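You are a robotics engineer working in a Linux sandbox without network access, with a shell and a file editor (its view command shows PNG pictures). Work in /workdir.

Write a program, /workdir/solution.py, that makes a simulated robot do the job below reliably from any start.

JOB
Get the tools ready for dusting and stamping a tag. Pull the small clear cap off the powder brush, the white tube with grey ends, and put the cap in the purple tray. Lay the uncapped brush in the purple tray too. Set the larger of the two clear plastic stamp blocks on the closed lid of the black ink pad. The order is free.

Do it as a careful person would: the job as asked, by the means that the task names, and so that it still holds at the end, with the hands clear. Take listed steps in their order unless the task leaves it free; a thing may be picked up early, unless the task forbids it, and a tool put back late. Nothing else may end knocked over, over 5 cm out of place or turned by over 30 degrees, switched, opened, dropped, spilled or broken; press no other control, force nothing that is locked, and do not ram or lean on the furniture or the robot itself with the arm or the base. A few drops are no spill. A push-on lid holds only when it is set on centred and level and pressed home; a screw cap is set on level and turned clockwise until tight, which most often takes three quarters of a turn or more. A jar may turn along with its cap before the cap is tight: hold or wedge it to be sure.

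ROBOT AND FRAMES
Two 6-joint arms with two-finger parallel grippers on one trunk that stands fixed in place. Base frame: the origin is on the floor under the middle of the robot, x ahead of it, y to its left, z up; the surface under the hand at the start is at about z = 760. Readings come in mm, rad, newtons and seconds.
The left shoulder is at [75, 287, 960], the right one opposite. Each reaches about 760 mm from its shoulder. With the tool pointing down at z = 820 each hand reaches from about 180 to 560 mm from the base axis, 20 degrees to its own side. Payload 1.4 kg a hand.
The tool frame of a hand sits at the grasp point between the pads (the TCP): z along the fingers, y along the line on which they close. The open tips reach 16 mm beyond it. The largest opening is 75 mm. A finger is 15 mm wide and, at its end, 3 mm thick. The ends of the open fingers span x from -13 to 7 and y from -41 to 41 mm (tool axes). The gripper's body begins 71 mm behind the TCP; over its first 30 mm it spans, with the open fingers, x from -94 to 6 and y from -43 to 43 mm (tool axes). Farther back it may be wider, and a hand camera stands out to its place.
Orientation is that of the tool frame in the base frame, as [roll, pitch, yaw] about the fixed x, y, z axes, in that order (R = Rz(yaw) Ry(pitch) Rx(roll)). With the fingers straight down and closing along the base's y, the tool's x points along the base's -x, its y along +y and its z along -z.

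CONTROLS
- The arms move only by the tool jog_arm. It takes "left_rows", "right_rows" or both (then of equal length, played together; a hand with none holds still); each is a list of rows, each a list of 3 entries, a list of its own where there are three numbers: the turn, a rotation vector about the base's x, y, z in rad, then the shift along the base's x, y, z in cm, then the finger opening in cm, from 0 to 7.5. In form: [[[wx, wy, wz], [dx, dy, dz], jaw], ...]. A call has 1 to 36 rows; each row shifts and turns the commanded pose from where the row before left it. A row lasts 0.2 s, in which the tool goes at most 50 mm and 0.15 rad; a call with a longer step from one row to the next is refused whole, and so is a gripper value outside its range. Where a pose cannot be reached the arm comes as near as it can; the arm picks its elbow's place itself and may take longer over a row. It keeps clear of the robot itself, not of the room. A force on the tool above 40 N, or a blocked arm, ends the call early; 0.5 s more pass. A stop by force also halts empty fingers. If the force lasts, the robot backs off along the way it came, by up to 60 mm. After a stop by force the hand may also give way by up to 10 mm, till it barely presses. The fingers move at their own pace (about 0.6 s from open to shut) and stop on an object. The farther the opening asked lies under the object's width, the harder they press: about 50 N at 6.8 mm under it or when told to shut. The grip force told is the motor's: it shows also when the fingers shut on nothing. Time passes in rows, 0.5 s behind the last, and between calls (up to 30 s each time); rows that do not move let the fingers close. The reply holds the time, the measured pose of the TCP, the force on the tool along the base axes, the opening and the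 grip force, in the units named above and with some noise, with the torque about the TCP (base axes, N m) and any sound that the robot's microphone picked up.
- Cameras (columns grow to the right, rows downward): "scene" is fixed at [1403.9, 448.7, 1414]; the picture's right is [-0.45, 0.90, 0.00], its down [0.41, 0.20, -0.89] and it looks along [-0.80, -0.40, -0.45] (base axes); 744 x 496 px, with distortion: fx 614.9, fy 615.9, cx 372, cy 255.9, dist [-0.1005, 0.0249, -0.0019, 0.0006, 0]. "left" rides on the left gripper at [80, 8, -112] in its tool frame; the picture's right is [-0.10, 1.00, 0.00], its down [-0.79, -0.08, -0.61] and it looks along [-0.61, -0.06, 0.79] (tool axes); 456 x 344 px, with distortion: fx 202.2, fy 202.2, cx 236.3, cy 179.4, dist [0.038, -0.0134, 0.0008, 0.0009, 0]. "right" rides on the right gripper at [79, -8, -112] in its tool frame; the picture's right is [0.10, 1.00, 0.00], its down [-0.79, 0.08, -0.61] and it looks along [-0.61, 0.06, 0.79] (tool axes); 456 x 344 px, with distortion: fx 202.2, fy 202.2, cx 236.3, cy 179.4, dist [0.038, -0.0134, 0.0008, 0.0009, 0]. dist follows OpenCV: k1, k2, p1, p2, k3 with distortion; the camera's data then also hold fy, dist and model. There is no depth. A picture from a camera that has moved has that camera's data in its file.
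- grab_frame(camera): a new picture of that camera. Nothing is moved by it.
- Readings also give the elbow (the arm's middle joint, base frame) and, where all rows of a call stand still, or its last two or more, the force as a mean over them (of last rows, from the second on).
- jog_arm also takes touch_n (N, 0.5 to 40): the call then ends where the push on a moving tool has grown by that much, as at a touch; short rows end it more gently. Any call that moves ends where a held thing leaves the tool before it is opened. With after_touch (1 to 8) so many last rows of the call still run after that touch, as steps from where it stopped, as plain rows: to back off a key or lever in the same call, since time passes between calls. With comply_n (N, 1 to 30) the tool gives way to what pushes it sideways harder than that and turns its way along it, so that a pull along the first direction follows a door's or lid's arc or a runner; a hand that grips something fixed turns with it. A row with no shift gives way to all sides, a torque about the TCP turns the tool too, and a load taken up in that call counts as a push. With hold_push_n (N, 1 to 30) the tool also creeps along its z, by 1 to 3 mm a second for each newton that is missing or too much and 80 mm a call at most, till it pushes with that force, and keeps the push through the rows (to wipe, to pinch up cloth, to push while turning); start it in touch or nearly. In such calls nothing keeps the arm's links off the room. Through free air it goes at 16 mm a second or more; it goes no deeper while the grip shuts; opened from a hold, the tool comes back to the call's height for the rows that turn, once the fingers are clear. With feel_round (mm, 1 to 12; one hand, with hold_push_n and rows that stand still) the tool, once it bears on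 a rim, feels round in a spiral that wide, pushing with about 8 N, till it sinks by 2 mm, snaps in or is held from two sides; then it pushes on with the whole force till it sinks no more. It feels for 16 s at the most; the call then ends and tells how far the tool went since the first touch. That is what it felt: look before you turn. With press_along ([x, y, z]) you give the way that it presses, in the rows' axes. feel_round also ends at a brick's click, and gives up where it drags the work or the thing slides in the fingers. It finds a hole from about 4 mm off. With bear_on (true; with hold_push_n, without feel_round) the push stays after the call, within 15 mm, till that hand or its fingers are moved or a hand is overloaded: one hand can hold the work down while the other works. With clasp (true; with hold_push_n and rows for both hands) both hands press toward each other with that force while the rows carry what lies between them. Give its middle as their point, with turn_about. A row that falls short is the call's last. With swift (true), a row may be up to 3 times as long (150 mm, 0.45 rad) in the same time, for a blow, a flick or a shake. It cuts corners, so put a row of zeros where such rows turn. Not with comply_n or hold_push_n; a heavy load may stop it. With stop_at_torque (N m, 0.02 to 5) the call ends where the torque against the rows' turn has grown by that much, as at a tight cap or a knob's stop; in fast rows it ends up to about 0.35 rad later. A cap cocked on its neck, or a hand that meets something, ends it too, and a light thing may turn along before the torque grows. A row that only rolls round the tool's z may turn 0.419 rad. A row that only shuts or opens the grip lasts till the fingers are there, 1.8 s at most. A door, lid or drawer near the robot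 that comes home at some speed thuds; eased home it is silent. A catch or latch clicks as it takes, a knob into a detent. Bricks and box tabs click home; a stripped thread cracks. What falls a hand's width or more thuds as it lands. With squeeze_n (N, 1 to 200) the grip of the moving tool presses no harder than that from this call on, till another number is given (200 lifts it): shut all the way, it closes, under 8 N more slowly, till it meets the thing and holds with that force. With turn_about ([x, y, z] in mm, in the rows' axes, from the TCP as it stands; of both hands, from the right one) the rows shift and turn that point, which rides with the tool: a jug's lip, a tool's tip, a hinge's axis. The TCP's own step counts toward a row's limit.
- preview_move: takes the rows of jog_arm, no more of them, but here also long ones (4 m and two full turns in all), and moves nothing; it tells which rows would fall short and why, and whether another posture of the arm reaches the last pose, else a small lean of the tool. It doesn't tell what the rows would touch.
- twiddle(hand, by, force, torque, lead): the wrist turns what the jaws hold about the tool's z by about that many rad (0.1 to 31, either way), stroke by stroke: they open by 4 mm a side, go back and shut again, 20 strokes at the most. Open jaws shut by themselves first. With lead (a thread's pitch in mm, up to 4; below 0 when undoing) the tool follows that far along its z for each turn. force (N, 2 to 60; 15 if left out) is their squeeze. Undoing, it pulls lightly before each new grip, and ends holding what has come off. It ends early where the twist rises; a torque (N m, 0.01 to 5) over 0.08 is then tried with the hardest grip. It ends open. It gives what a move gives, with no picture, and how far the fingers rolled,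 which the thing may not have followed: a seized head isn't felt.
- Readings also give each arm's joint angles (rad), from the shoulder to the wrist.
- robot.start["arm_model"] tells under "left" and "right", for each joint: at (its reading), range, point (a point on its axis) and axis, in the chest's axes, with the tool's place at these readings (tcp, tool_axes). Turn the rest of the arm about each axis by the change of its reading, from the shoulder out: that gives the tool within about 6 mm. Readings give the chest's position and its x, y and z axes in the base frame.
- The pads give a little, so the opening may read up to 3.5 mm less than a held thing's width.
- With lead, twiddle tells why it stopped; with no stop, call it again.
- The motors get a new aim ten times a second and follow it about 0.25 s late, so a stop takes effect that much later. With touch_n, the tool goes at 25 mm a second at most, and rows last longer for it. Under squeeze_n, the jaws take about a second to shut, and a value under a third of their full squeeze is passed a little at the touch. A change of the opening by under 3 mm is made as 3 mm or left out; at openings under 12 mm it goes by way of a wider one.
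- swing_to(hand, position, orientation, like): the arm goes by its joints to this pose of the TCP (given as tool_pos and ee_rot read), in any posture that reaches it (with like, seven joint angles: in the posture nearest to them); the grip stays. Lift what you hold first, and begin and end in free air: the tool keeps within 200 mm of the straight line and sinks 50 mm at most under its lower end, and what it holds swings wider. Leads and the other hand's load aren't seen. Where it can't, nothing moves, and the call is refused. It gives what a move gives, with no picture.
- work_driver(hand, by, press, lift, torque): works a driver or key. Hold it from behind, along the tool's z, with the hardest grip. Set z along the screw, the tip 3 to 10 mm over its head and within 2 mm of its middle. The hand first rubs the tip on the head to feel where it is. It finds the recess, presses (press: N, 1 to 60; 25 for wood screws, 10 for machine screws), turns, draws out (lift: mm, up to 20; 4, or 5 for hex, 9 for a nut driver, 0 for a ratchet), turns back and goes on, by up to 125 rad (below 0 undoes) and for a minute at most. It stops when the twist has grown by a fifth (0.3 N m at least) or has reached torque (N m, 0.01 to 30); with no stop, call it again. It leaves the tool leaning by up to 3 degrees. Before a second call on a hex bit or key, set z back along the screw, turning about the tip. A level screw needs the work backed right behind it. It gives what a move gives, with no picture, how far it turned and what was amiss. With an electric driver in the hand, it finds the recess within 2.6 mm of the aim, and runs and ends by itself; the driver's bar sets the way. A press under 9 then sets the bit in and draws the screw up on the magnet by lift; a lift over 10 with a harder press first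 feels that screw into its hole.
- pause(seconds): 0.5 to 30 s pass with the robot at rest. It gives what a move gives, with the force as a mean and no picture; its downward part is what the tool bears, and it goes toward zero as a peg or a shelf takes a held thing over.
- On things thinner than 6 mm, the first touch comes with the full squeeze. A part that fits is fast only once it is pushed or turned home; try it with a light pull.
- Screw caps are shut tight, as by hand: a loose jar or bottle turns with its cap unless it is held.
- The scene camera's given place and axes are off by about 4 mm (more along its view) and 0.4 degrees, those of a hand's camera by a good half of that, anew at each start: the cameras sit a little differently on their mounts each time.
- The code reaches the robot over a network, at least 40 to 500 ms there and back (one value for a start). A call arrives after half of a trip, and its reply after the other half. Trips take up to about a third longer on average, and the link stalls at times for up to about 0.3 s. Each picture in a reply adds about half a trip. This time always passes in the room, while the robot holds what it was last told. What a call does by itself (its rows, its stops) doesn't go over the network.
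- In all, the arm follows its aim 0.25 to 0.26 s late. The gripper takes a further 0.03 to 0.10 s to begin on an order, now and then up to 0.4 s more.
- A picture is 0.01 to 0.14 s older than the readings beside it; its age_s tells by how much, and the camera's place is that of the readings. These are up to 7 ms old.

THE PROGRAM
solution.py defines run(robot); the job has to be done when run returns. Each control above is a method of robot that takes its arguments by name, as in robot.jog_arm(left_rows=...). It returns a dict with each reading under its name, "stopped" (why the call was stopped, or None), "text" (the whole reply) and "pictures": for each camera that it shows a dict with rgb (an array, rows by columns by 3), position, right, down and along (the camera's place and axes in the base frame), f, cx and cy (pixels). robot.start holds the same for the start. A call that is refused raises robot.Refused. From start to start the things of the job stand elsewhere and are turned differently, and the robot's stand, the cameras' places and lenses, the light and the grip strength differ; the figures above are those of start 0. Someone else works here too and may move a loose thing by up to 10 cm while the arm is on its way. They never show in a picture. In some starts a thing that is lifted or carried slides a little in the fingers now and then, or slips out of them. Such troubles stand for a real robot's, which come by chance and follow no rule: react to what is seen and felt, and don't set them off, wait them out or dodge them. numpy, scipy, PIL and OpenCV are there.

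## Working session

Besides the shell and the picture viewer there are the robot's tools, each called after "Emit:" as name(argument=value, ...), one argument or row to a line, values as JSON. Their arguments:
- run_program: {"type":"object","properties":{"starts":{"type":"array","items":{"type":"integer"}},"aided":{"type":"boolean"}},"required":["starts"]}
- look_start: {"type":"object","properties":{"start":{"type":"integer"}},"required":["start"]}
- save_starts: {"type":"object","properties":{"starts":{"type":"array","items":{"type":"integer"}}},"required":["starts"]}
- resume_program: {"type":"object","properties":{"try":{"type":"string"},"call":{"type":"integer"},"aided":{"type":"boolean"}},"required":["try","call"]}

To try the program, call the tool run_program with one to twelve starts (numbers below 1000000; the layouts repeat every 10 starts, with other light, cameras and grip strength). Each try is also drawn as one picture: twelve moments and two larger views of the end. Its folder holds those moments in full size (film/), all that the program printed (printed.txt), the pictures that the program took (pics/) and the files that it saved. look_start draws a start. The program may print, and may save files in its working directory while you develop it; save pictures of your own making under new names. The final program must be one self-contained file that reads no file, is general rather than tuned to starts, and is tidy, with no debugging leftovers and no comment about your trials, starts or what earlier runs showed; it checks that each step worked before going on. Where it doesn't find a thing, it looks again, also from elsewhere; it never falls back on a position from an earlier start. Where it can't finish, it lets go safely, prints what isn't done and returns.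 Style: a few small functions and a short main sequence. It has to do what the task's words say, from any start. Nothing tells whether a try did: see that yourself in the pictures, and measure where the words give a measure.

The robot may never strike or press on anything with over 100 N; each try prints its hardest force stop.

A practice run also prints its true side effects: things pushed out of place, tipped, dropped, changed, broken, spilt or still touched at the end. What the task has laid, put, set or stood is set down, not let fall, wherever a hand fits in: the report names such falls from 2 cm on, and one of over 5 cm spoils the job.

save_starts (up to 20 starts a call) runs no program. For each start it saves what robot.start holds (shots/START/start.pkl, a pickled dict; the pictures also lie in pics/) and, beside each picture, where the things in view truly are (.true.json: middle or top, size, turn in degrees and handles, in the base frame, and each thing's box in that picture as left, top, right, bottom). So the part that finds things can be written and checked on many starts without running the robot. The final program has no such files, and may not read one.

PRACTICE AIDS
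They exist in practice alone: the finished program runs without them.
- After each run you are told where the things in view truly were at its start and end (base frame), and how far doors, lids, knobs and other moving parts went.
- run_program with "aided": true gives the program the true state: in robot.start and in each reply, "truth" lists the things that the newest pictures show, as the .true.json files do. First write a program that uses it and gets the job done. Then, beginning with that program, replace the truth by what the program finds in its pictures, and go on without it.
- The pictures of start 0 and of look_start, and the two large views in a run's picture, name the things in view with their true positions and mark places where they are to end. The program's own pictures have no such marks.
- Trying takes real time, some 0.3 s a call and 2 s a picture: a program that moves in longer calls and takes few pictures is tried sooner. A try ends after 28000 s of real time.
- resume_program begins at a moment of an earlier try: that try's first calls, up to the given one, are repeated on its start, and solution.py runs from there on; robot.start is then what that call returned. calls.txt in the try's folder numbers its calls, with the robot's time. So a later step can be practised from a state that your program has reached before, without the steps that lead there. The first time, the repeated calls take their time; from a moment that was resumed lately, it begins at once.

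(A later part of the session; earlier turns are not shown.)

Emit:
run_program(
  starts=[7],
  aided=true,
)

```text
start 7: the program crashed; ended at 196 s after 251 calls; force stops 0; side effects: none; picture: runs/012_start7/film.png
truly, at the start (base frame, mm): anti-static powder brush middle [507.0, -173.0, 776.0], turned -143.0 degrees; powder tray top [655.0, 92.0, 763.0], turned -116.0 degrees; large clear stamp middle [237.0, -139.0, 766.0], turned 121.0 degrees; ink pad lid middle [325.0, -226.0, 772.0], turned -135.0 degrees; watermark ink pad middle [325.0, -226.0, 767.0], turned -135.0 degrees; brush cap middle [529.0, -222.0, 774.0], turned -143.0 degrees; heat tool switch middle [566.0, -392.0, 792.0], turned to -0.0 degrees (shut 0.0, open -22.0); heat tool middle [575.0, -432.0, 792.0], turned -35.0 degrees; powder tray middle [655.0, 92.0, 770.0], turned -116.0 degrees; cross-lock tweezers middle [542.0, -528.0, 770.0], turned -51.0 degrees; tweezer arm middle [525.0, -520.0, 768.0], turned to -0.0 degrees (shut 0.0, open 4.0); right powder box latch middle [747.0, -274.0, 811.0], turned to -0.0 degrees (shut 0.0, open 100.0); wire stand middle [628.0, -470.0, 773.0], turned to -0.0 degrees (shut 0.0, open 62.0); craft mat middle [707.0, -354.0, 761.0], turned -135.0 degrees
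truly, at the end (base frame, mm): anti-static powder brush middle [507.0, -173.0, 776.0], turned -143.0 degrees; powder tray top [655.0, 92.0, 763.0], turned -116.0 degrees; large clear stamp middle [237.0, -139.0, 766.0], turned 121.0 degrees; ink pad lid middle [325.0, -226.0, 772.0], turned -135.0 degrees; powder tray middle [655.0, 92.0, 770.0], turned -116.0 degrees; watermark ink pad middle [325.0, -226.0, 767.0], turned -135.0 degrees; left powder box latch middle [806.0, -98.0, 811.0], turned to -0.0 degrees (shut 0.0, open 100.0); brush cap middle [529.0, -222.0, 774.0], turned -143.0 degrees; teaspoon middle [877.0, -42.0, 767.0], turned -43.0 degrees; powder box lid middle [776.0, -186.0, 815.0], turned -108.0 degrees; embossing powder box middle [776.0, -186.0, 789.0], turned -108.0 degrees; heat tool switch middle [566.0, -392.0, 792.0], turned to -0.0 degrees (shut 0.0, open -22.0); right powder box latch middle [747.0, -274.0, 811.0], turned to -0.0 degrees (shut 0.0, open 100.0); heat tool middle [575.0, -432.0, 792.0], turned -35.0 degrees; scrap paper middle [1057.0, 103.0, 760.0], its own corners [[1037.0, 191.0, 760.0], [967.0, 113.0, 760.0], [1077.0, 14.0, 760.0], [1147.0, 92.0, 760.0]], 100% lying open; piece of twine middle [1031.0, 267.0, 761.0]
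truly, parts that move: heat tool switch turns from 0 (shut) to -22 (open) degrees: -0 at the start, -0 to -0 on the way, -0 at the end; tweezer arm turns from 0 (shut) to 4 (open) degrees: -0 at the start, -0 to -0 on the way, -0 at the end; right powder box latch turns from 0 (shut) to 100 (open) degrees: -0 at the start, -0 to -0 on the way, -0 at the end; wire stand turns from 0 (shut) to 62 (open) degrees: -0 at the start, -0 to -0 on the way, -0 at the end; left powder box latch turns from 0 (shut) to 100 (open) degrees: -0 at the start, -0 to -0 on the way, -0 at the end
dict_keys(['stopped', 'text', 'right hand would fall short', 'truth', 'pictures'])
Traceback (most recent call last):
  File "solution.py", line 848, in run
    try: _run(Spy(robot))
         ~~~~^^^^^^^^^^^^
  File "solution.py", line 870, in _run
    left.travel(tool)
    ~~~~~~~~~~~^^^^^^
  File "solution.py", line 441, in travel
    raise Setback(f"the {self.side} hand cannot reach there")
<run_path>.Setback: the left hand cannot reach there
```

```bash
cd /workdir && ./build.sh && cat build.sh && wc -l src/*.py && cat src/a_geo.py src/b_vis.py
```

```text
#!/bin/sh
cd /workdir; cat src/a_geo.py src/b_vis.py src/c_arm.py src/d_job.py > solution.py
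[ "$1" = final ] || cat src/z_dev.py >> solution.py
python -m py_compile solution.py
   64 src/a_geo.py
  279 src/b_vis.py
  148 src/c_arm.py
  303 src/d_job.py
   56 src/z_dev.py
  850 total
"""Uncap the powder brush, lay cap and brush in the tray, and set the large stamp on the ink pad.

Lengths are in mm and poses are 4 x 4 matrices in the base frame. A hand's readings are off by
degrees, so a hand always works from the pose in which its own camera has just seen the thing.
"""
from collections import namedtuple
from itertools import product

import cv2
import numpy as np
from numpy.linalg import inv, norm
from scipy.optimize import least_squares
from scipy.spatial import ConvexHull
from scipy.spatial.transform import Rotation

TABLE = 760.0
X, Y, Z = np.eye(3)
DEG = np.pi / 180


class Setback(Exception):
    """A step did not work; it may be tried again."""


# ---------------------------------------------------------------- geometry

def frame(place=(0, 0, 0), turn=(0, 0, 0)):
    pose = np.eye(4)
    pose[:3, :3] = Rotation.from_rotvec(turn).as_matrix()
    pose[:3, 3] = place
    return pose


def apply(pose, points):
    return points @ pose[:3, :3].T + pose[:3, 3]


def nudged(pose, shift=(0, 0, 0), turn=(0, 0, 0)):
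    """The pose shifted along the base's axes and turned about its own origin."""
    result = frame(turn=turn) @ pose
    result[:3, 3] = pose[:3, 3] + shift
    return result


def difference(start, end):
    """The shift and the turn that take one pose to another."""
    return end[:3, 3] - start[:3, 3], Rotation.from_matrix(end[:3, :3] @ start[:3, :3].T).as_rotvec()


def heading(angle):
    return np.stack([np.cos(angle), np.sin(angle), np.zeros_like(angle)], axis=-1)


def bearing(vector):
    return np.arctan2(vector[1], vector[0])


def unit(vectors):
    return vectors / norm(vectors, axis=-1, keepdims=True)


def ramp(value, low, high):
    return np.clip((value - low) / (high - low), 0, 1)


# ---------------------------------------------------------------- seeing

CELL = 2.5
GRID = np.stack(np.meshgrid(np.arange(130, 860, CELL), np.arange(-480, 480, CELL), [0.0]), axis=-1)[:, :, 0]


class Picture:
    """A camera's picture, as colour cues measured against the white of the table."""

    def __init__(self, data, sight=np.inf):
        self.data, self.sight = data, sight
        self.eye = np.asarray(data["position"], float)
        self.axes = np.array([data["right"], data["down"], data["along"]], float)
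        rgb = cv2.GaussianBlur(data["rgb"].astype(np.float32), (0, 0), 0.7)
        top = self.sample(rgb, self.project(GRID + TABLE * Z)).reshape(-1, 3)
        pale = top.min(axis=1)
        self.rgb = rgb / np.median(top[pale >= np.percentile(pale[pale > 0], 85)], axis=0)
        red, green, blue = np.log(self.rgb + 0.03).transpose(2, 0, 1)
        self.light = self.rgb.mean(axis=2)
        self.log_light = np.log(self.light + 0.03)
        tint = (green + blue) / 2 - red
        plain = ramp(abs(blue - green), 0.09, 0.05) * ramp(self.light, 0.25, 0.35)
        self.dark = ramp(self.light, 0.45, 0.25)
        self.purple = ramp(blue - green, 0.1, 0.35) * ramp(red - green, -0.05, 0.03) * ramp(blue - green, 0.9, 0.7)
        self.white = plain * ramp(abs(tint), 0.07, 0.035)
        self.grey = ramp(abs(blue - green), 0.09, 0.05) * ramp(tint, 0.02, 0.06) * ramp(tint, 0.22, 0.14) \
            * ramp(self.light, 0.15, 0.25)
        table = cv2.erode(plain * ramp(abs(tint), 0.12, 0.08), np.ones((3, 3)))
        usual = cv2.blur(tint * table, (41, 41)) / (cv2.blur(table, (41, 41)) + 1e-3)
        self.glass = np.clip((tint - usual) / 0.03, -1, 1.5) * table

    def project(self, points):
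        """Pixels of base-frame points; what lies far outside the view lands outside the picture."""
        d = self.data
        k1, k2, p1, p2, k3 = d["dist"]
        x, y, depth = np.moveaxis((points - self.eye) @ self.axes.T, -1, 0)
        x, y = x / np.maximum(depth, 1), y / np.maximum(depth, 1)
        r = np.minimum(x * x + y * y, 2.5)
        gain = 1 + k1 * r + k2 * r ** 2 + k3 * r ** 3
        dx, dy = 2 * p1 * x * y + p2 * (r + 2 * x * x), p1 * (r + 2 * y * y) + 2 * p2 * x * y
        near = r < 2.5
        return np.stack([d["cx"] + d["f"] * (x * gain + dx * near), d["cy"] + d["fy"] * (y * gain + dy * near)], -1)

    @staticmethod
    def sample(image, pixels):
        return cv2.remap(image, np.clip(pixels, -9, 9999).astype(np.float32), None, cv2.INTER_LINEAR)

    def shows(self, pixels):
        rows, columns = self.light.shape
        return ((pixels > 3) & (pixels < [columns - 4, rows - 4])).all(axis=-1)


def rounded_box(length, width, radius, z):
    corners = heading(np.linspace(0, 90 * DEG, 5)) * radius + [length / 2 - radius, width / 2 - radius, z]
    return np.concatenate([corners * [i, j, 1] for i in (1, -1) for j in (1, -1)])


def ring(along, radius, count=32):
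    return heading(np.arange(count) * 2 * np.pi / count)[:, [2, 0, 1]] * radius + along * X


def silhouette(cloud, eye):
    """Points on a convex body's outline as seen from the eye, and the outward directions there."""
    view = unit(cloud.mean(axis=0) - eye)
    sideways = np.linalg.svd(view[None])[2][1:]
    corners = cloud[ConvexHull((cloud - eye) @ sideways.T / ((cloud - eye) @ view)[:, None]).vertices]
    sides = np.roll(corners, -1, axis=0) - corners
    ends = np.r_[0, np.cumsum(norm(np.cross(sides, view), axis=1))]
    index, share = np.divmod(np.interp(np.arange(1, ends[-1], 3.0), ends, np.arange(len(ends))), 1)
    index = index.astype(int)
    points = corners[index] + share[:, None] * sides[index]
    outward = unit(np.cross(sides[index], points - eye))
    return points, outward * np.sign(np.sum(outward * (points - cloud.mean(axis=0)), axis=1))[:, None]


def box(u, v, length, width):
    return lambda x, y: (abs(x - u) <= length / 2) & (abs(y - v) <= width / 2)


def arc(radius, width, middle=0.0, span=360.0):
    return lambda x, y: (abs(np.hypot(x, y) - radius) <= width / 2) & \
        (np.cos(np.arctan2(y, x) - middle * DEG) >= np.cos(span / 2 * DEG))


class Pad:
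    name, height, yaws, top = "ink pad", 8.5, range(0, 180, 15), 8.5
    room = 125, 95
    cloud = np.r_[rounded_box(94, 65, 3, 8), rounded_box(92, 63, 3, -8.5)]

    def likeness(self, mean):
        flanks = [box(0, 58, 70, 12), box(0, -58, 70, 12), box(70, 0, 12, 45), box(-70, 0, 12, 45)]
        bright = np.sort([1 - mean("dark", flank) for flank in flanks], axis=0)
        return ramp(mean("dark", box(0, 0, 90, 60)), 0.4, 1) * bright[1] * (0.5 + 0.5 * bright[0]) \
            * ramp(mean("white", arc(80, 16)), 0.1, 0.5)

    def edges(self, eye):
        return [Edge(*silhouette(self.cloud, eye), self.rim, 30)]

    def rim(self, picture, across):
        return (np.minimum(across(picture.light, 1.5), 0.8) - across(picture.light, -1.5)) / 0.3


class Tray:
    name, height, yaws, floor = "tray", 14.0, range(0, 180, 12), -11.0
    room = 190, 140
    cloud = np.r_[rounded_box(160, 110, 14, 6), rounded_box(144, 94, 8, -14)]

    def likeness(self, mean):
        halves = [mean("purple", box(u, 0, 78, 106)) for u in (-39, 39)]
        return np.minimum(*halves) * (1 - mean("purple", box(0, 0, 260, 200)))

    def edges(self, eye):
        return [Edge(*silhouette(self.cloud, eye), self.rim, 30)]

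    def rim(self, picture, across):
        blue = picture.rgb[..., 2] - picture.rgb[..., 1]
        return (across(blue, -1.5) - across(blue, 1.5)) / 0.12 * ramp(across(picture.purple, -2.5), 0, 0.5)


class Stamp:
    name, height, yaws, radius = "large stamp", 6.5, (0, 15, 30), 31.2
    room, squeeze, widths = (90, 90), 25, (54, 68)

    def likeness(self, mean):
        outside = mean("glass", arc(52, 10))
        walls = np.sort([mean("glass", arc(30.5, 8, middle, 60)) - outside for middle in range(0, 360, 60)], axis=0)
        return ramp(walls[1:4].mean(axis=0), 0, 1) * ramp(walls.mean(axis=0) - mean("glass", arc(0, 26)), -0.1, 0.3) \
            * ramp(mean("white", arc(0, 40)), 0.5, 0.9)

    def edges(self, eye):
        angles = np.arange(64) * 2 * np.pi / 64
        return [Edge(heading(angles) * (self.radius + 1.5 * np.cos(8 * angles))[:, None], heading(angles), self.wall, 30)]

    def wall(self, picture, across):
        near = [across(picture.glass, offset) for offset in (-1.5, 0, 1.5)]
        return 2 * (sum(near) / 3 - (across(picture.glass, -5) + across(picture.glass, 5)) / 2)


class Brush:
    """Its x runs from the grey base to the bristles."""
    name, height, yaws = "brush", 16.0, range(0, 360, 8)
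    room, squeeze, widths, tilt = (170, 65), 40, (24, 38), 4 * DEG
    along, radius = (-65.5, -63, -58, -45, -30, -15, 0, 20, 36.5), (13, 16.5, 18.2, 18.2, 17.6, 16.6, 15.4, 13.6, 12.2)
    cloud = np.concatenate(list(map(ring, along, radius)))

    def likeness(self, mean):
        base, neck = box(-56, 0, 14, 22), box(47, 0, 16, 12)
        rear, front = box(-34, 0, 14, 22), box(24, 0, 16, 12)
        flanks = sum(mean("log_light", box(-5, v, 60, 8), 0) for v in (-19, 19)) / 2
        step = lambda light, dark: ramp(mean("log_light", light, 8) - mean("log_light", dark, 8), 0.05, 0.5)
        return mean("grey", base, 8) * mean("white", box(-5, 0, 70, 16), 8) * step(rear, base) \
            * np.sqrt(step(front, neck) * ramp(mean("log_light", box(-5, 0, 60, 12), 8) - flanks, -0.1, 0.3))

    def edges(self, eye):
        points, outward = silhouette(self.cloud, eye)
        base, tube, side = points[:, 0] < -45, abs(points[:, 0] + 5) < 39, points @ np.cross(X, eye) > 0
        edges = [Edge(points[part], outward[part], self.flank, 8) for part in (base, tube & side, tube & ~side)]
        for band in ring(-45, 17.9, 48), ring(36.5, 12.2, 48):
            facing = np.sum(unit(band * [0, 1, 1]) * unit(eye - band), axis=1)
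            band = band[facing > facing.max() / 3]
            edges.append(Edge(band, unit(band * X), self.band, 8))
        return [edge for edge in edges if len(edge.points) > 2]

    def flank(self, picture, across):
        shade = np.sqrt(picture.rgb)
        return norm(across(shade, 1.5) - across(shade, -1.5), axis=-1) / 0.12

    def band(self, picture, across):
        return (across(picture.log_light, -1.5) - across(picture.log_light, 1.5)) / 0.25


class Cap:
    name, height, yaws = "cap", 14.0, (0,)
    squeeze, widths = 30, (15, 31)


PAD, TRAY, STAMP, BRUSH, CAP = Pad(), Tray(), Stamp(), Brush(), Cap()
FROM_AFAR, FROM_HAND = (30, 30, 0.5, 0.5, 0.5, 15), (30, 30, 8, 3, 3, 15)
Sighting = namedtuple("Sighting", "pose support")
Edge = namedtuple("Edge", "points outward contrast weight")


def guesses(picture, thing, count=4):
    """Resting poses at which the table, seen from above, looks most like the thing."""
    x, y = np.meshgrid(*[np.arange(-52, 53) * CELL] * 2)
    views = {}

    def score(yaw):
        def mean(cue, region, rise=0):
            if (cue, rise) not in views:
                pixels = picture.project(GRID + (TABLE + thing.height + rise) * Z)
                views[cue, rise] = picture.sample(getattr(picture, cue), pixels)
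            kernel = region(x * np.cos(yaw) + y * np.sin(yaw), y * np.cos(yaw) - x * np.sin(yaw))
            return cv2.filter2D(views[cue, rise], -1, kernel / kernel.sum(), borderType=cv2.BORDER_CONSTANT)
        return thing.likeness(mean)

    found = []
    for yaw in np.array(thing.yaws) * DEG:
        scores = np.nan_to_num(score(yaw)) * (norm(GRID + TABLE * Z - picture.eye, axis=2) < picture.sight)
        cell = np.unravel_index(scores.argmax(), scores.shape)
        found.append((scores[cell], frame(GRID[cell] + (TABLE + thing.height) * Z, yaw * Z)))
    return sorted(found, key=lambda item: -item[0])[:count]


def trace(picture, pose, edge, reach):
    """Where the picture shows a model edge: pixels, the directions across it, and how clear it is there."""
    pixels = picture.project(apply(pose, edge.points))
    normals = unit(picture.project(apply(pose, edge.points + edge.outward)) - pixels)
    steps = np.arange(-reach, reach, 0.25)
    line = lambda offset: pixels[:, None] + (steps[:, None] + offset) * normals[:, None]
    contrast = edge.contrast(picture, lambda image, offset: picture.sample(image, line(offset)))
    best = np.argmax(contrast * np.exp(-0.5 * (steps / reach) ** 2), axis=1)
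    found = pixels + steps[best, None] * normals
    return found, normals, ramp(contrast[np.arange(len(best)), best], 0.2, 1) * picture.shows(found)


def fit(picture, thing, guess, slack):
    """Fit the thing's edges to the picture; slack is the guess's doubt in mm and degrees."""
    slack = np.array(slack) * [1, 1, 1, DEG, DEG, DEG]
    pixels_per_mm = picture.data["f"] / norm(guess[:3, 3] - picture.eye)
    change = np.zeros(6)
    posed = lambda c: nudged(guess, c[:3] * slack[:3], c[3:] * slack[3:])
    for reach in np.maximum(np.array([12, 7, 4, 2.5, 2, 2]) * pixels_per_mm, 2.5):
        edges = thing.edges(apply(inv(posed(change)), picture.eye))
        found, normals, clear = map(np.concatenate, zip(*[trace(picture, posed(change), e, reach) for e in edges]))
        points = np.concatenate([edge.points for edge in edges])
        trust = clear * np.concatenate([np.full(len(e.points), np.sqrt(e.weight / len(e.points))) for e in edges])
        miss = lambda c: np.sum((picture.project(apply(posed(c), points)) - found) * normals, axis=1)
        change = least_squares(lambda c: np.r_[trust * np.arcsinh(miss(c) / (0.3 + reach / 8)), c], change, max_nfev=12).x
    hits = np.split(clear * (abs(miss(change)) < 1.2), np.cumsum([len(edge.points) for edge in edges])[:-1])
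    return Sighting(posed(change), np.mean([np.sqrt(part.mean()) for part in hits]) ** 2)


def refit(picture, thing, guess, slack, spread):
    """Slide the thing's edges over the picture by up to spread mm, and fit it from the best places."""
    sight = unit(guess[:3, 3] - picture.eye)
    steps = np.arange(-spread, spread + 1, 2.0)
    shifts = (steps[:, None, None] * picture.axes[0] + steps[:, None] * picture.axes[1]).reshape(-1, 3)
    starts = []
    for farther, twist in product(steps[len(steps) // 2 % 5::5], (-6 * DEG, 0, 6 * DEG)):
        pose = nudged(guess, farther * sight, twist * sight)
        scores = 0
        for edge in thing.edges(apply(inv(pose), picture.eye)):
            line = lambda offset: picture.project(shifts[:, None] + apply(pose, edge.points + offset * edge.outward)[::2])
            contrast = edge.contrast(picture, lambda image, offset: picture.sample(image, line(offset)))
            scores += np.sqrt(np.clip(contrast, 0, 1).mean(axis=1))
        starts.append((scores.max(), nudged(pose, shifts[scores.argmax()])))
    starts.sort(key=lambda start: -start[0])
    return max((fit(picture, thing, pose, slack) for _, pose in starts[:5]), key=lambda seen: seen.support)


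def search(picture, thing, slack, expected=None):
    """The thing's pose in the picture, or None; less proof is asked where it is expected."""
    found = []
    if expected is not None:
        seen = fit(picture, thing, expected, slack)
        if seen.support > 0.75:
            return seen.pose
        for seen in seen, refit(picture, thing, expected, slack, 30):
            found.append((seen.support + (0.3 if norm(difference(expected, seen.pose)[0]) < 6 else 0.1), seen.pose))
    for likeness, guess in guesses(picture, thing):
        seen = fit(picture, thing, guess, slack)
        found.append((seen.support * ramp(likeness, -0.2, 0.3), seen.pose))
    merit, pose = max(found, key=lambda item: item[0])
    return pose if merit > 0.55 else None


def stamp_on_lid(picture, pad):
    """The stamp's pose if its wall shows as a pale ring on the black lid, else None."""
    cells = np.stack(np.meshgrid(np.arange(-45, 46), np.arange(-30, 31), [PAD.top + STAMP.height]), axis=-1)[:, :, 0]
    view = picture.sample(picture.light, picture.project(apply(pad, cells)))
    gloss = cv2.morphologyEx(view, cv2.MORPH_OPEN, np.ones((15, 15)))
    lid = cv2.erode(np.float32(gloss < 0.35), np.ones((9, 9)))
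    pale = (view > gloss + 0.07) * lid
    wall = np.float32(arc(STAMP.radius, 2)(*np.mgrid[-35:36, -35:36]))
    count = lambda image: cv2.filter2D(image, -1, wall / wall.sum(), borderType=cv2.BORDER_CONSTANT)
    share = count(pale) / np.maximum(count(lid), 0.4) * box(0, 0, 56, 32)(cells[..., 0], cells[..., 1])
    return pad @ frame(cells[np.unravel_index(share.argmax(), share.shape)]) if share.max() > 0.8 else None
```

```bash
cd /workdir && cat src/c_arm.py
```

```text
# ---------------------------------------------------------------- moving

DOWN = frame(turn=np.pi * X)
FRICTION = np.array([0.18, 0.65, 0.38, 0.25, 0.18, 0.3]) * DEG
OPEN = 75.0


def raised(pose, height):
    """A tool pose higher up, and drawn back along its lean."""
    return nudged(pose, height * (Z - 0.5 * pose[:3, 2] * [1, 1, 0]))


class Hand:
    """One arm with its gripper and camera."""

    def __init__(self, robot, side):
        self.robot, self.side = robot, side
        self.sign = 1 if side == "left" else -1
        self.shoulder = np.array([60, 300 * self.sign, 960.0])
        self.home = frame((270, 380 * self.sign, 950), np.pi * Z) @ DOWN
        self.jaw, self.heard = OPEN, ""
        self.load, self.held = None, None
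        self.read(robot.start)
        self.command = self.pose

    def read(self, reply):
        self.pose = frame(reply[self.side + "_tool_pos"])
        self.pose[:3, :3] = Rotation.from_euler("xyz", reply[self.side + "_ee_rot"]).as_matrix()
        self.width = reply[self.side + "_width"]
        self.heard += "".join(line for line in reply["text"].splitlines() if line.startswith("heard"))

    def joints(self, pose):
        """Joint angles for a tool pose, and the distance from shoulder to wrist that it asks for."""
        x, _, z, place = pose[:3].T
        wrist = place - 166.3 * z - 44 * x - self.shoulder
        out, side = heading(bearing(wrist)), heading(bearing(wrist) + np.pi / 2)
        pitch = np.arctan2(-z[2], z @ out)
        far, high = wrist @ out - 20 - 74 * np.cos(pitch), wrist[2] + 74 * np.sin(pitch)
        span = np.hypot(far, high)
        corner = lambda a, b: np.arccos(np.clip((a * a + span * span - b * b) / (2 * a * span), -1, 1))
        upper = np.arctan2(high, far) + corner(264, 252.2)
        fore = np.arctan2(high, far) - corner(252.2, 264) - 0.2402
        level = -np.sin(pitch) * out - np.cos(pitch) * Z
        roll = np.arctan2(x @ np.cross(z, level), x @ level)
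        return np.array([bearing(wrist), np.pi / 2 - upper, upper - fore, pitch + fore, np.arcsin(z @ side), roll]), span

    def pose_at(self, q):
        return frame(self.shoulder, q[0] * Z) @ frame(20 * X, q[1] * Y) @ frame(264 * Z, (q[2] - np.pi / 2) * Y) \
            @ frame((245, 0, 60), q[3] * Y) @ frame(74 * X, q[4] * Z) @ frame(turn=q[5] * X) \
            @ frame((166.3, 0, -44), np.pi / 2 * Y)

    def strain(self, pose):
        """How near a pose comes to the arm's limits: 0 is easy, 1 is the end of the range."""
        q, span = self.joints(pose)
        return max(ramp(span, 470, 514), ramp(span, 200, 140), ramp(abs(q[3]), 1.25, 1.53),
                   ramp(abs(q[4]), 1.1, 1.5), ramp(abs(q[5]), 1.6, 2.05))

    def play(self, poses, **options):
        """Send tool poses, a row each."""
        rows = []
        for shift, turn in map(difference, [self.command] + poses, poses):
            count = int(max(norm(shift) / 45, norm(turn) / 0.14)) + 1
            rows += [[(turn / count).tolist(), (shift / count / 10).tolist(), self.jaw / 10]] * count
        for first in range(0, len(rows), 36):
            reply = self.robot.jog_arm(**{self.side + "_rows": rows[first:first + 36]}, **options)
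            self.read(reply)
            if reply["stopped"]:
                self.command = self.pose
                raise Setback(f"the {self.side} hand {reply['stopped']}")
        self.command = poses[-1]

    def follow(self, path):
        """Follow tool poses, leading each joint by its friction."""
        now = self.joints(self.pose)[0]
        lead = self.joints(self.command)[0] - now
        poses = []
        for pose in path:
            q = self.joints(pose)[0]
            way = np.clip((q - now) / (0.1 * DEG), -1, 1)
            lead = way * np.clip(np.sign(way) * lead, FRICTION, 4 * FRICTION)
            poses.append(self.pose_at(q + lead))
            now = q
        self.play(poses)

    def move(self, goal, step=20.0, within=None):
        """Go straight to a pose, in steps of some mm; with a tolerance, correct by the readings."""
        for _ in range(4 if within else 1):
            shift, turn = difference(self.pose, goal)
            count = int(max(norm(shift) / step, norm(turn) / 0.08)) + 1
            self.follow([nudged(self.pose, shift * s, turn * s) for s in np.arange(1, count + 1) / count])
            if within and norm(difference(self.pose, goal)[0]) < within:
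                break

    def travel(self, goal):
        """Go to a far pose by the joints, rising first and sinking last."""
        if self.strain(goal) >= 1:
            raise Setback(f"the {self.side} hand cannot reach there")
        start, end = self.joints(self.pose)[0], self.joints(goal)[0]
        low, high = sorted([self.pose[2, 3], goal[2, 3]])
        count = int(max(norm(difference(self.pose, goal)[0]) / 25, norm(end - start) / 0.08)) + 2
        shares = np.arange(1, count + 1) / count
        path = [self.pose_at(start + (end - start) * s) for s in shares]
        for pose, share in zip(path, shares):
            pose[2, 3] = max(pose[2, 3], self.pose[2, 3] + (goal[2, 3] - self.pose[2, 3]) * share)
        self.follow(path)

    def touch_down(self, goal, doubt):
        """Sink to a pose and on past it, by the doubt at most, until the readings stop following."""
        self.move(nudged(goal, doubt * Z), step=8)
        for height in np.arange(doubt - 3, -doubt - 1, -3):
            before = self.pose[2, 3]
            self.move(nudged(goal, height * Z))
            if before - self.pose[2, 3] < 1.2 and self.pose[2, 3] - goal[2, 3] > height + 2.5:
                return

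    def grip(self, thing, pose):
        """Shut on a thing that lies at this pose, and check by the opening that it is held."""
        self.load, self.held, self.jaw = thing, inv(self.pose) @ pose, 0.0
        self.play([self.command] * 3, squeeze_n=thing.squeeze)
        if not self.holds(thing):
            raise Setback(f"the {self.side} hand missed the {thing.name}")

    def holds(self, thing):
        self.read(self.robot.pause(seconds=0.5))
        return self.load is thing and thing.widths[0] < self.width < thing.widths[1]

    def open(self, width=OPEN):
        self.load, self.jaw = None, min(width, OPEN)
        self.play([self.command] * 2)

    def withdraw(self):
        """Back out of the work; an empty hand opens first."""
        if self.jaw == 0 and not self.holds(self.load):
            self.open(self.width + 15)
        if self.pose[2, 3] < TABLE + 70 or not self.load:
            self.move(nudged(self.pose, 35 * Z), step=10)
            self.move(raised(self.pose, 30))
        if not self.load:
            self.open()

    def park(self):
        if not self.load and norm(difference(self.pose, self.home)[0]) > 30:
            self.travel(self.home)

    def picture(self):
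        return Picture(self.robot.grab_frame(camera=self.side)["pictures"][self.side], sight=480)
```

```bash
cd /workdir && cat src/d_job.py src/z_dev.py
```

```text
# ---------------------------------------------------------------- planning

def resting(thing, pose):
    """The pose levelled and set on the table."""
    return frame([*pose[:2, 3], TABLE + thing.height], bearing(pose[:3, 0]) * Z)


def unrolled(pose):
    """The same axis of a round thing, with its y level."""
    return frame(pose[:3, 3], bearing(pose[:3, 0]) * Z) @ frame(turn=-np.arcsin(pose[2, 0]) * Y)


def spun(poses, axis, degrees):
    return [pose @ frame(turn=angle * DEG * axis) for pose in poses for angle in degrees]


def rolled(poses):
    return spun(poses, X, range(-36, 37, 6))


def pinch(point, pitch, flip=0):
    """A grasp from above in a thing's frame: the point lies between the finger ends; pitch lowers the camera."""
    return frame(point, flip * DEG * Z) @ frame(turn=pitch * DEG * Y) @ DOWN @ frame((2, 0, -11))


def effort(hand, tool):
    """The cost of a tool pose: strain, lean, nearness to the robot's chest, and the turn to get there."""
    strain = max(hand.strain(tool), hand.strain(raised(tool, 70)))
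    crowding = ramp(apply(tool, HAND_CORNERS)[:, 0].min(), CHEST_FRONT + 60, CHEST_FRONT + 10)
    lean, turn = 4 * tool[2, 1] ** 2 + 0.5 * tool[2, 0] ** 2, norm(difference(hand.pose, tool)[1])
    return 2 * strain ** 2 + 4 * crowding ** 2 + lean + 0.02 * turn + BEYOND_REACH * (strain > 0.97)


def easiest(hand, poses, grasp):
    """The least effort with which a hand can have this grasp on a thing at one of the poses, and that tool pose."""
    return min(((effort(hand, pose @ grasp), pose @ grasp) for pose in poses), key=lambda option: option[0])


def plan(hand, grasps, sources, targets):
    """The least effort to carry a thing from a source to a target, and the tool pose that picks it up."""
    options = [(easiest(hand, sources, grasp), easiest(hand, targets, grasp)[0]) for grasp in grasps]
    return min(((cost + later, tool) for (cost, tool), later in options), key=lambda option: option[0])


def on_lid(pad):
    return spun([pad @ frame((PAD.top + STAMP.height) * Z)], Z, range(0, 360, 10))


def in_corners(tray, height):
    corners = [tray @ frame((u, v, TRAY.floor + height)) for u in (-50, 50) for v in (-26, 26)]
    return spun(corners, Z, range(0, 360, 15))


def lying(place, degrees):
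    """The poses of the brush as it lies on its taper, centred on a place."""
    return [pose @ frame(BRUSH.height * Z, BRUSH.tilt * Y) for pose in spun([place], Z, degrees)]


def along_tray(tray, cap):
    """The brush's poses in the tray, beside the cap."""
    side = np.sign(apply(inv(tray), cap[:3, 3])[1])
    return rolled(lying(tray @ frame((0, -14 * side, TRAY.floor)), (0, 180)))


BEYOND_REACH, CHEST_FRONT = 100, 165
HAND_CORNERS = np.array([(95, 0, -112), (-94, 43, -71), (-94, -43, -71)])
STAMP_GRASPS = [pinch((0, 0, 2), pitch) for pitch in (20, 30)]
BRUSH_GRASPS = [pinch((-12, 0, -6), pitch, flip) for flip in (0, 180) for pitch in range(0, 36, 7)]
LOOKOUTS = [pinch((70, 0, 130), 30), pinch((160, 0, 140), 45)]
CAP_ON_BRUSH = frame(54.6 * X, 90 * DEG * Y)
CAP_PULL = pinch((0, 0, 1), 30)
IN_HAND, IN_AIR = (6, 6, 4, 4, 4, 4), (15, 15, 15, 4, 4, 4)


# ---------------------------------------------------------------- the bench

class Bench:
    """The two hands, and where the things were last seen."""

    def __init__(self, robot):
        self.robot = robot
        self.hands = self.left, self.right = Hand(robot, "left"), Hand(robot, "right")
        self.places, self.lost = {}, set()
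        self.chance = np.random.default_rng(0)
        self.bare = None

    def overview(self):
        return Picture(self.robot.grab_frame(camera="scene")["pictures"]["scene"])

    def survey(self):
        """Find the things, and the bare table, from afar."""
        for hand in self.hands:
            hand.park()
        picture = self.overview()
        bare = picture.white.copy()
        for thing in STAMP, PAD, BRUSH, TRAY:
            pose = search(picture, thing, FROM_AFAR)
            if pose is not None:
                self.places[thing] = resting(thing, pose)
                cover = [picture.project(apply(pose, rounded_box(*thing.room, 20, z))) for z in (-thing.height, thing.height)]
                cv2.fillConvexPoly(bare, cv2.convexHull(np.concatenate(cover).astype(np.int32)), 1.0)
        self.bare = picture.sample(cv2.medianBlur(bare, 5), picture.project(GRID + TABLE * Z)) > 0.5

    def clear_spot(self, but):
        """A bare place on the table that is handy for both arms."""
        bare = self.bare.copy()
        for thing in self.places.keys() - {but, CAP}:
            x, y, _ = np.moveaxis(apply(inv(self.places[thing]), GRID + TABLE * Z), -1, 0)
            bare &= ~box(0, 0, *thing.room)(x, y)
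        room = cv2.distanceTransform(bare.astype(np.uint8), cv2.DIST_L2, 5) * CELL
        reach = np.max([norm(GRID - hand.shoulder * [1, 1, 0], axis=2) for hand in self.hands], axis=0)
        merit = np.minimum(room, 110) - 0.6 * np.maximum(reach - 500, 0)
        return frame(GRID[np.unravel_index(merit.argmax(), merit.shape)] + TABLE * Z)

    def look_over(self, hand, point):
        """A picture of the table around a point, from well above."""
        ways = spun([frame([*point[:2], TABLE])], Z, self.chance.uniform(0, 360, 24))
        hand.travel(min((easiest(hand, ways, view) for view in LOOKOUTS), key=lambda option: option[0])[1])
        return hand.picture()

    def find(self, hand, thing):
        """Where the thing is; if it is lost, look for it from one place after another."""
        if thing in self.places and thing not in self.lost:
            return self.places[thing]
        points = [hand.shoulder + far * heading(-hand.sign * angle * DEG) for far in (380, 560) for angle in (5, 30, 55)]
        if thing in self.places:
            last = self.places[thing][:3, 3]
            points = [last] + sorted(points, key=lambda point: norm(point - last))
        for point in points[:1] + [None] + points[1:]:
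            if point is None:
                hand.park()
            pose = search(self.overview(), thing, FROM_AFAR) if point is None else \
                search(self.look_over(hand, point), thing, FROM_HAND)
            if pose is not None:
                self.places[thing] = resting(thing, pose)
                self.lost.discard(thing)
                return self.places[thing]
        raise Setback(f"the {thing.name} is nowhere to be seen")

    def see(self, hand, thing, expected):
        """The thing's pose as the hand sees it from where it is."""
        pose = search(hand.picture(), thing, FROM_HAND, expected)
        if pose is None:
            self.lost.add(thing)
            raise Setback(f"the {thing.name} is not where it was")
        self.places[thing] = resting(thing, pose)
        return pose

    def approach(self, hand, thing, choose, heights):
        """Come down over a thing, looking again at each height; choose gives the tool pose for the thing's pose."""
        pose = self.find(hand, thing)
        for _ in range(2):
            hand.travel(raised(choose(pose), heights[0]))
            pose = self.see(hand, thing, pose)
            if norm(difference(hand.pose, raised(choose(pose), heights[0]))[0]) < 30:
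                break
        stance = inv(pose) @ choose(pose)
        for height in heights[1:]:
            hand.move(raised(pose @ stance, height), within=2.5)
            before, pose = pose, self.see(hand, thing, pose)
            if norm(difference(before, pose)[0]) > 20:
                raise Setback(f"the {thing.name} has moved")
        return pose, pose @ stance


# ---------------------------------------------------------------- handling

def pick(bench, hand, thing, choose):
    hand.open()
    pose, tool = bench.approach(hand, thing, choose, (75, 45, 25))
    hand.move(nudged(tool, 22 * Z), within=1.5)
    hand.move(tool, step=8, within=2.5)
    hand.grip(thing, pose)
    hand.held[1, 3] = 0
    hand.move(nudged(hand.pose, 45 * Z), step=12)
    if not hand.holds(thing):
        raise Setback(f"the {thing.name} slipped away")


def put(bench, hand, tool, doubt):
    """Set the load down with the tool at about this pose, and draw back."""
    thing = hand.load
    hand.move(nudged(tool, 18 * Z), within=2)
    hand.touch_down(tool, doubt)
    bench.places[thing] = resting(thing, hand.pose @ hand.held)
    hand.open(hand.width + 14)
    hand.withdraw()


def check_brush_in_hand(hand):
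    """Measure how the brush lies in the fingers now."""
    seen = refit(hand.picture(), BRUSH, hand.pose @ hand.held, IN_HAND, 16)
    if seen.support > 0.45:
        hand.held = inv(hand.pose) @ seen.pose


def relay_brush(bench, hand, later):
    """Lay the held brush on bare table, turned so that the later effort is least."""
    check_brush_in_hand(hand)
    options = lying(bench.clear_spot(BRUSH), range(0, 360, 15))
    best = min(options, key=lambda pose: easiest(hand, rolled([pose]), inv(hand.held))[0] + later(pose))
    tool = easiest(hand, rolled([best]), inv(hand.held))[1]
    hand.travel(raised(tool, 50))
    put(bench, hand, tool, 12)


def take_brush(bench, hand, grasps, targets):
    """Pick the brush up with one of the grasps, so that it can be brought to one of the targets."""
    pick(bench, hand, BRUSH, lambda pose: plan(hand, grasps, rolled([pose]), targets)[1])
    check_brush_in_hand(hand)


# ---------------------------------------------------------------- the steps

def set_stamp(bench):
    hand = bench.right
    if not hand.load:
        lids = on_lid(bench.find(hand, PAD))
        pick(bench, hand, STAMP, lambda pose: plan(hand, STAMP_GRASPS, spun([pose], Z, np.arange(22.5, 360, 45)), lids)[1])
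    pad, tool = bench.approach(hand, PAD, lambda pose: easiest(hand, on_lid(pose), inv(hand.held))[1], (55, 30))
    put(bench, hand, tool, 6)
    picture = hand.picture()
    pad = search(picture, PAD, FROM_HAND, pad)
    if pad is None or stamp_on_lid(picture, pad) is None:
        raise Setback("the stamp is not on the lid")


def uncap(bench):
    left, right = bench.hands
    shown = spun(spun([bench.clear_spot(BRUSH) @ frame(90 * Z)], Z, range(80, 150, 5)), Y, [-45])
    pull = lambda brush, back: brush @ CAP_ON_BRUSH @ CAP_PULL @ frame(-back * Z)
    if not right.load:
        take_brush(bench, right, BRUSH_GRASPS[:1], shown)
    brush = min(shown, key=lambda pose: norm([right.strain(pose @ inv(right.held)), left.strain(pull(pose, 0)),
                                              left.strain(pull(pose, 80)), 0.3 * left.joints(pull(pose, 0))[0][4]]))
    right.move(nudged(right.pose, 20 * Z))
    right.travel(brush @ inv(right.held))
    check_brush_in_hand(right)
    brush = unrolled(right.pose @ right.held)
    left.travel(nudged(pull(brush, 75), bench.chance.uniform(-8, 8, 3)))
    for spread, back in (50, 40), (16, 15), (10, 0), (6, 0):
        seen = refit(left.picture(), BRUSH, brush, IN_AIR, spread)
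        if seen.support < 0.55:
            raise Setback("the left hand does not see the brush")
        brush = unrolled(seen.pose)
        left.move(pull(brush, back), within=1.5)
    left.grip(CAP, brush @ CAP_ON_BRUSH)
    left.heard = ""
    left.play([nudged(left.command, far * brush[:3, 0]) for far in np.r_[3:25:3, 28:53:6]])
    if not left.holds(CAP):
        raise Setback("the fingers slid off the cap")
    left.held = inv(CAP_PULL)


def stow_cap(bench):
    hand = bench.left
    tray, tool = bench.approach(hand, TRAY, lambda pose: easiest(hand, in_corners(pose, CAP.height), inv(hand.held))[1], (70, 40))
    put(bench, hand, tool, 6)
    hand.picture()


def stow_brush(bench):
    left, right = bench.hands
    berths = along_tray(bench.places[TRAY], bench.places[CAP])
    if right.load:
        left.park()
        relay_brush(bench, right, lambda pose: plan(left, BRUSH_GRASPS, rolled([pose]), berths)[0])
    right.park()
    if not left.load:
        take_brush(bench, left, BRUSH_GRASPS, berths)
    tray, tool = bench.approach(left, TRAY, lambda pose: easiest(left, along_tray(pose, bench.places[CAP]), inv(left.held))[1], (60, 40))
    put(bench, left, tool, 6)
    left.picture()


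def attempt(step, bench, tries=5):
    for _ in range(tries):
        try:
            step(bench)
            return True
        except Setback as setback:
            print(f"{step.__name__}: {setback}")
            for hand in bench.hands:
                if hand.load and not hand.holds(hand.load):
                    bench.places[hand.load] = resting(hand.load, hand.pose @ hand.held)
                    bench.lost.add(hand.load)
                    hand.withdraw()
                elif hand.pose[2, 3] < TABLE + 70:
                    hand.withdraw()
    return False


def run(robot):
    bench = Bench(robot)
    bench.survey()
    for step in set_stamp, uncap, stow_cap, stow_brush:
        if not attempt(step, bench):
            print("Not done:", step.__name__)
            break
    for hand in bench.hands:
        hand.park()


# ---- dev logging
import pickle, time, traceback
LOG, NOTES = [], []
_init, _fit, _run, _search, _refit = Picture.__init__, fit, run, search, refit
def where(): return "/".join(f.name for f in traceback.extract_stack()[:-2] if f.name not in ("picture", "<module>", "run", "_run_code", "<lambda>", "attempt", "_run_module_as_main", "run_path", "_run_module_code", "play", "follow", "call"))
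def note(*a): NOTES.append(f"[{LAST.get('n', 0)} t{LAST.get('clock', 0):.0f} p{len(LOG) - 1}] " + " ".join(map(str, a)))
def _pinit(self, data, **k):
    _init(self, data, **k); self.entry = dict(data=data, fits=[], result=[], tag=where(), truth=LAST.get("truth"), cam=LAST.get("cam"), hands=dict(POSES), call=LAST.get("n")); LOG.append(self.entry)
Picture.__init__ = _pinit
LAST, POSES = {}, {}
def fit(picture, thing, guess, *a, **k):
    s = _fit(picture, thing, guess, *a, **k); picture.entry["fits"].append((type(thing).__name__, guess, s.pose, s.support)); return s
def search(picture, thing, slack, expected=None):
    r = _search(picture, thing, slack, expected)
    sup = [f[3] for f in picture.entry["fits"] if f[2] is r]
    picture.entry["result"].append((type(thing).__name__, expected, r, sup[0] if sup else 0))
    note("search", picture.entry["cam"], thing.name, None if r is None else r[:3, 3].round(0), "%.2f" % (sup[0] if sup else 0), "" if r is None or expected is None else difference(expected, r)[0].round(1))
    return r
def refit(picture, thing, guess, slack, spread):
    s = _refit(picture, thing, guess, slack, spread)
    if slack not in (FROM_HAND, FROM_AFAR):
        picture.entry["result"].append((type(thing).__name__, guess, s.pose, s.support))
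        note("refit", picture.entry["cam"], thing.name, "%.2f" % s.support, difference(guess, s.pose)[0].round(1), "%.0f deg" % np.degrees(np.arccos(min(1, guess[:3, 0] @ s.pose[:3, 0]))))
    return s
_td, _grip, _sb = Hand.touch_down, Hand.grip, Setback.__init__
def _td2(self, goal, doubt):
    LAST["zs"] = []; _td(self, goal, doubt); note("touch", self.side, [(round(z[self.side][0] - goal[2, 3], 1), z[self.side][1]) for z in LAST.pop("zs")], "lag %.1f" % (self.pose[2, 3] - self.command[2, 3]), difference(goal, self.pose)[0].round(1))
def _grip2(self, thing, pose):
    self.picture()
    try: _grip(self, thing, pose)
    finally: note("grip", self.side, thing.name, self.width)
def _sb2(self, *a): _sb(self, *a); note("SETBACK", *a, where())
Hand.touch_down, Hand.grip, Setback.__init__ = _td2, _grip2, _sb2
class Spy:
    def __init__(self, robot): self.r = robot; self.Refused = robot.Refused; self.start = robot.start
    def __getattr__(self, name):
        def call(**k):
            r = getattr(self.r, name)(**k)
            LAST["n"] = LAST.get("n", 0) + 1
            if "clock" in r: LAST["clock"] = r["clock"]
            if name == "grab_frame": LAST.update(truth=r.get("truth"), cam=k["camera"])
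            for h in ("left", "right"):
                if h + "_tool_pos" in r: POSES[h] = (r[h + "_tool_pos"], r[h + "_ee_rot"], r[h + "_width"])
            if "zs" in LAST: LAST["zs"].append({h: (r[h + "_tool_pos"][2], r[h + "_contact_force"][2]) for h in POSES})
            if r["stopped"]: note("STOP", name, r["stopped"][:200], where(), POSES)
            extra = [l for l in r["text"].split("\n") if "heard" in l or "sound" in l]
            if extra: note("SOUND", extra)
            return r
        return call
def run(robot):
    np.set_printoptions(precision=2, suppress=True, linewidth=160, legacy="1.25")
    try: _run(Spy(robot))
    finally:
        pickle.dump(LOG, open("log.pkl", "wb")); open("notes.txt", "w").write("\n".join(NOTES) + "\n")
```

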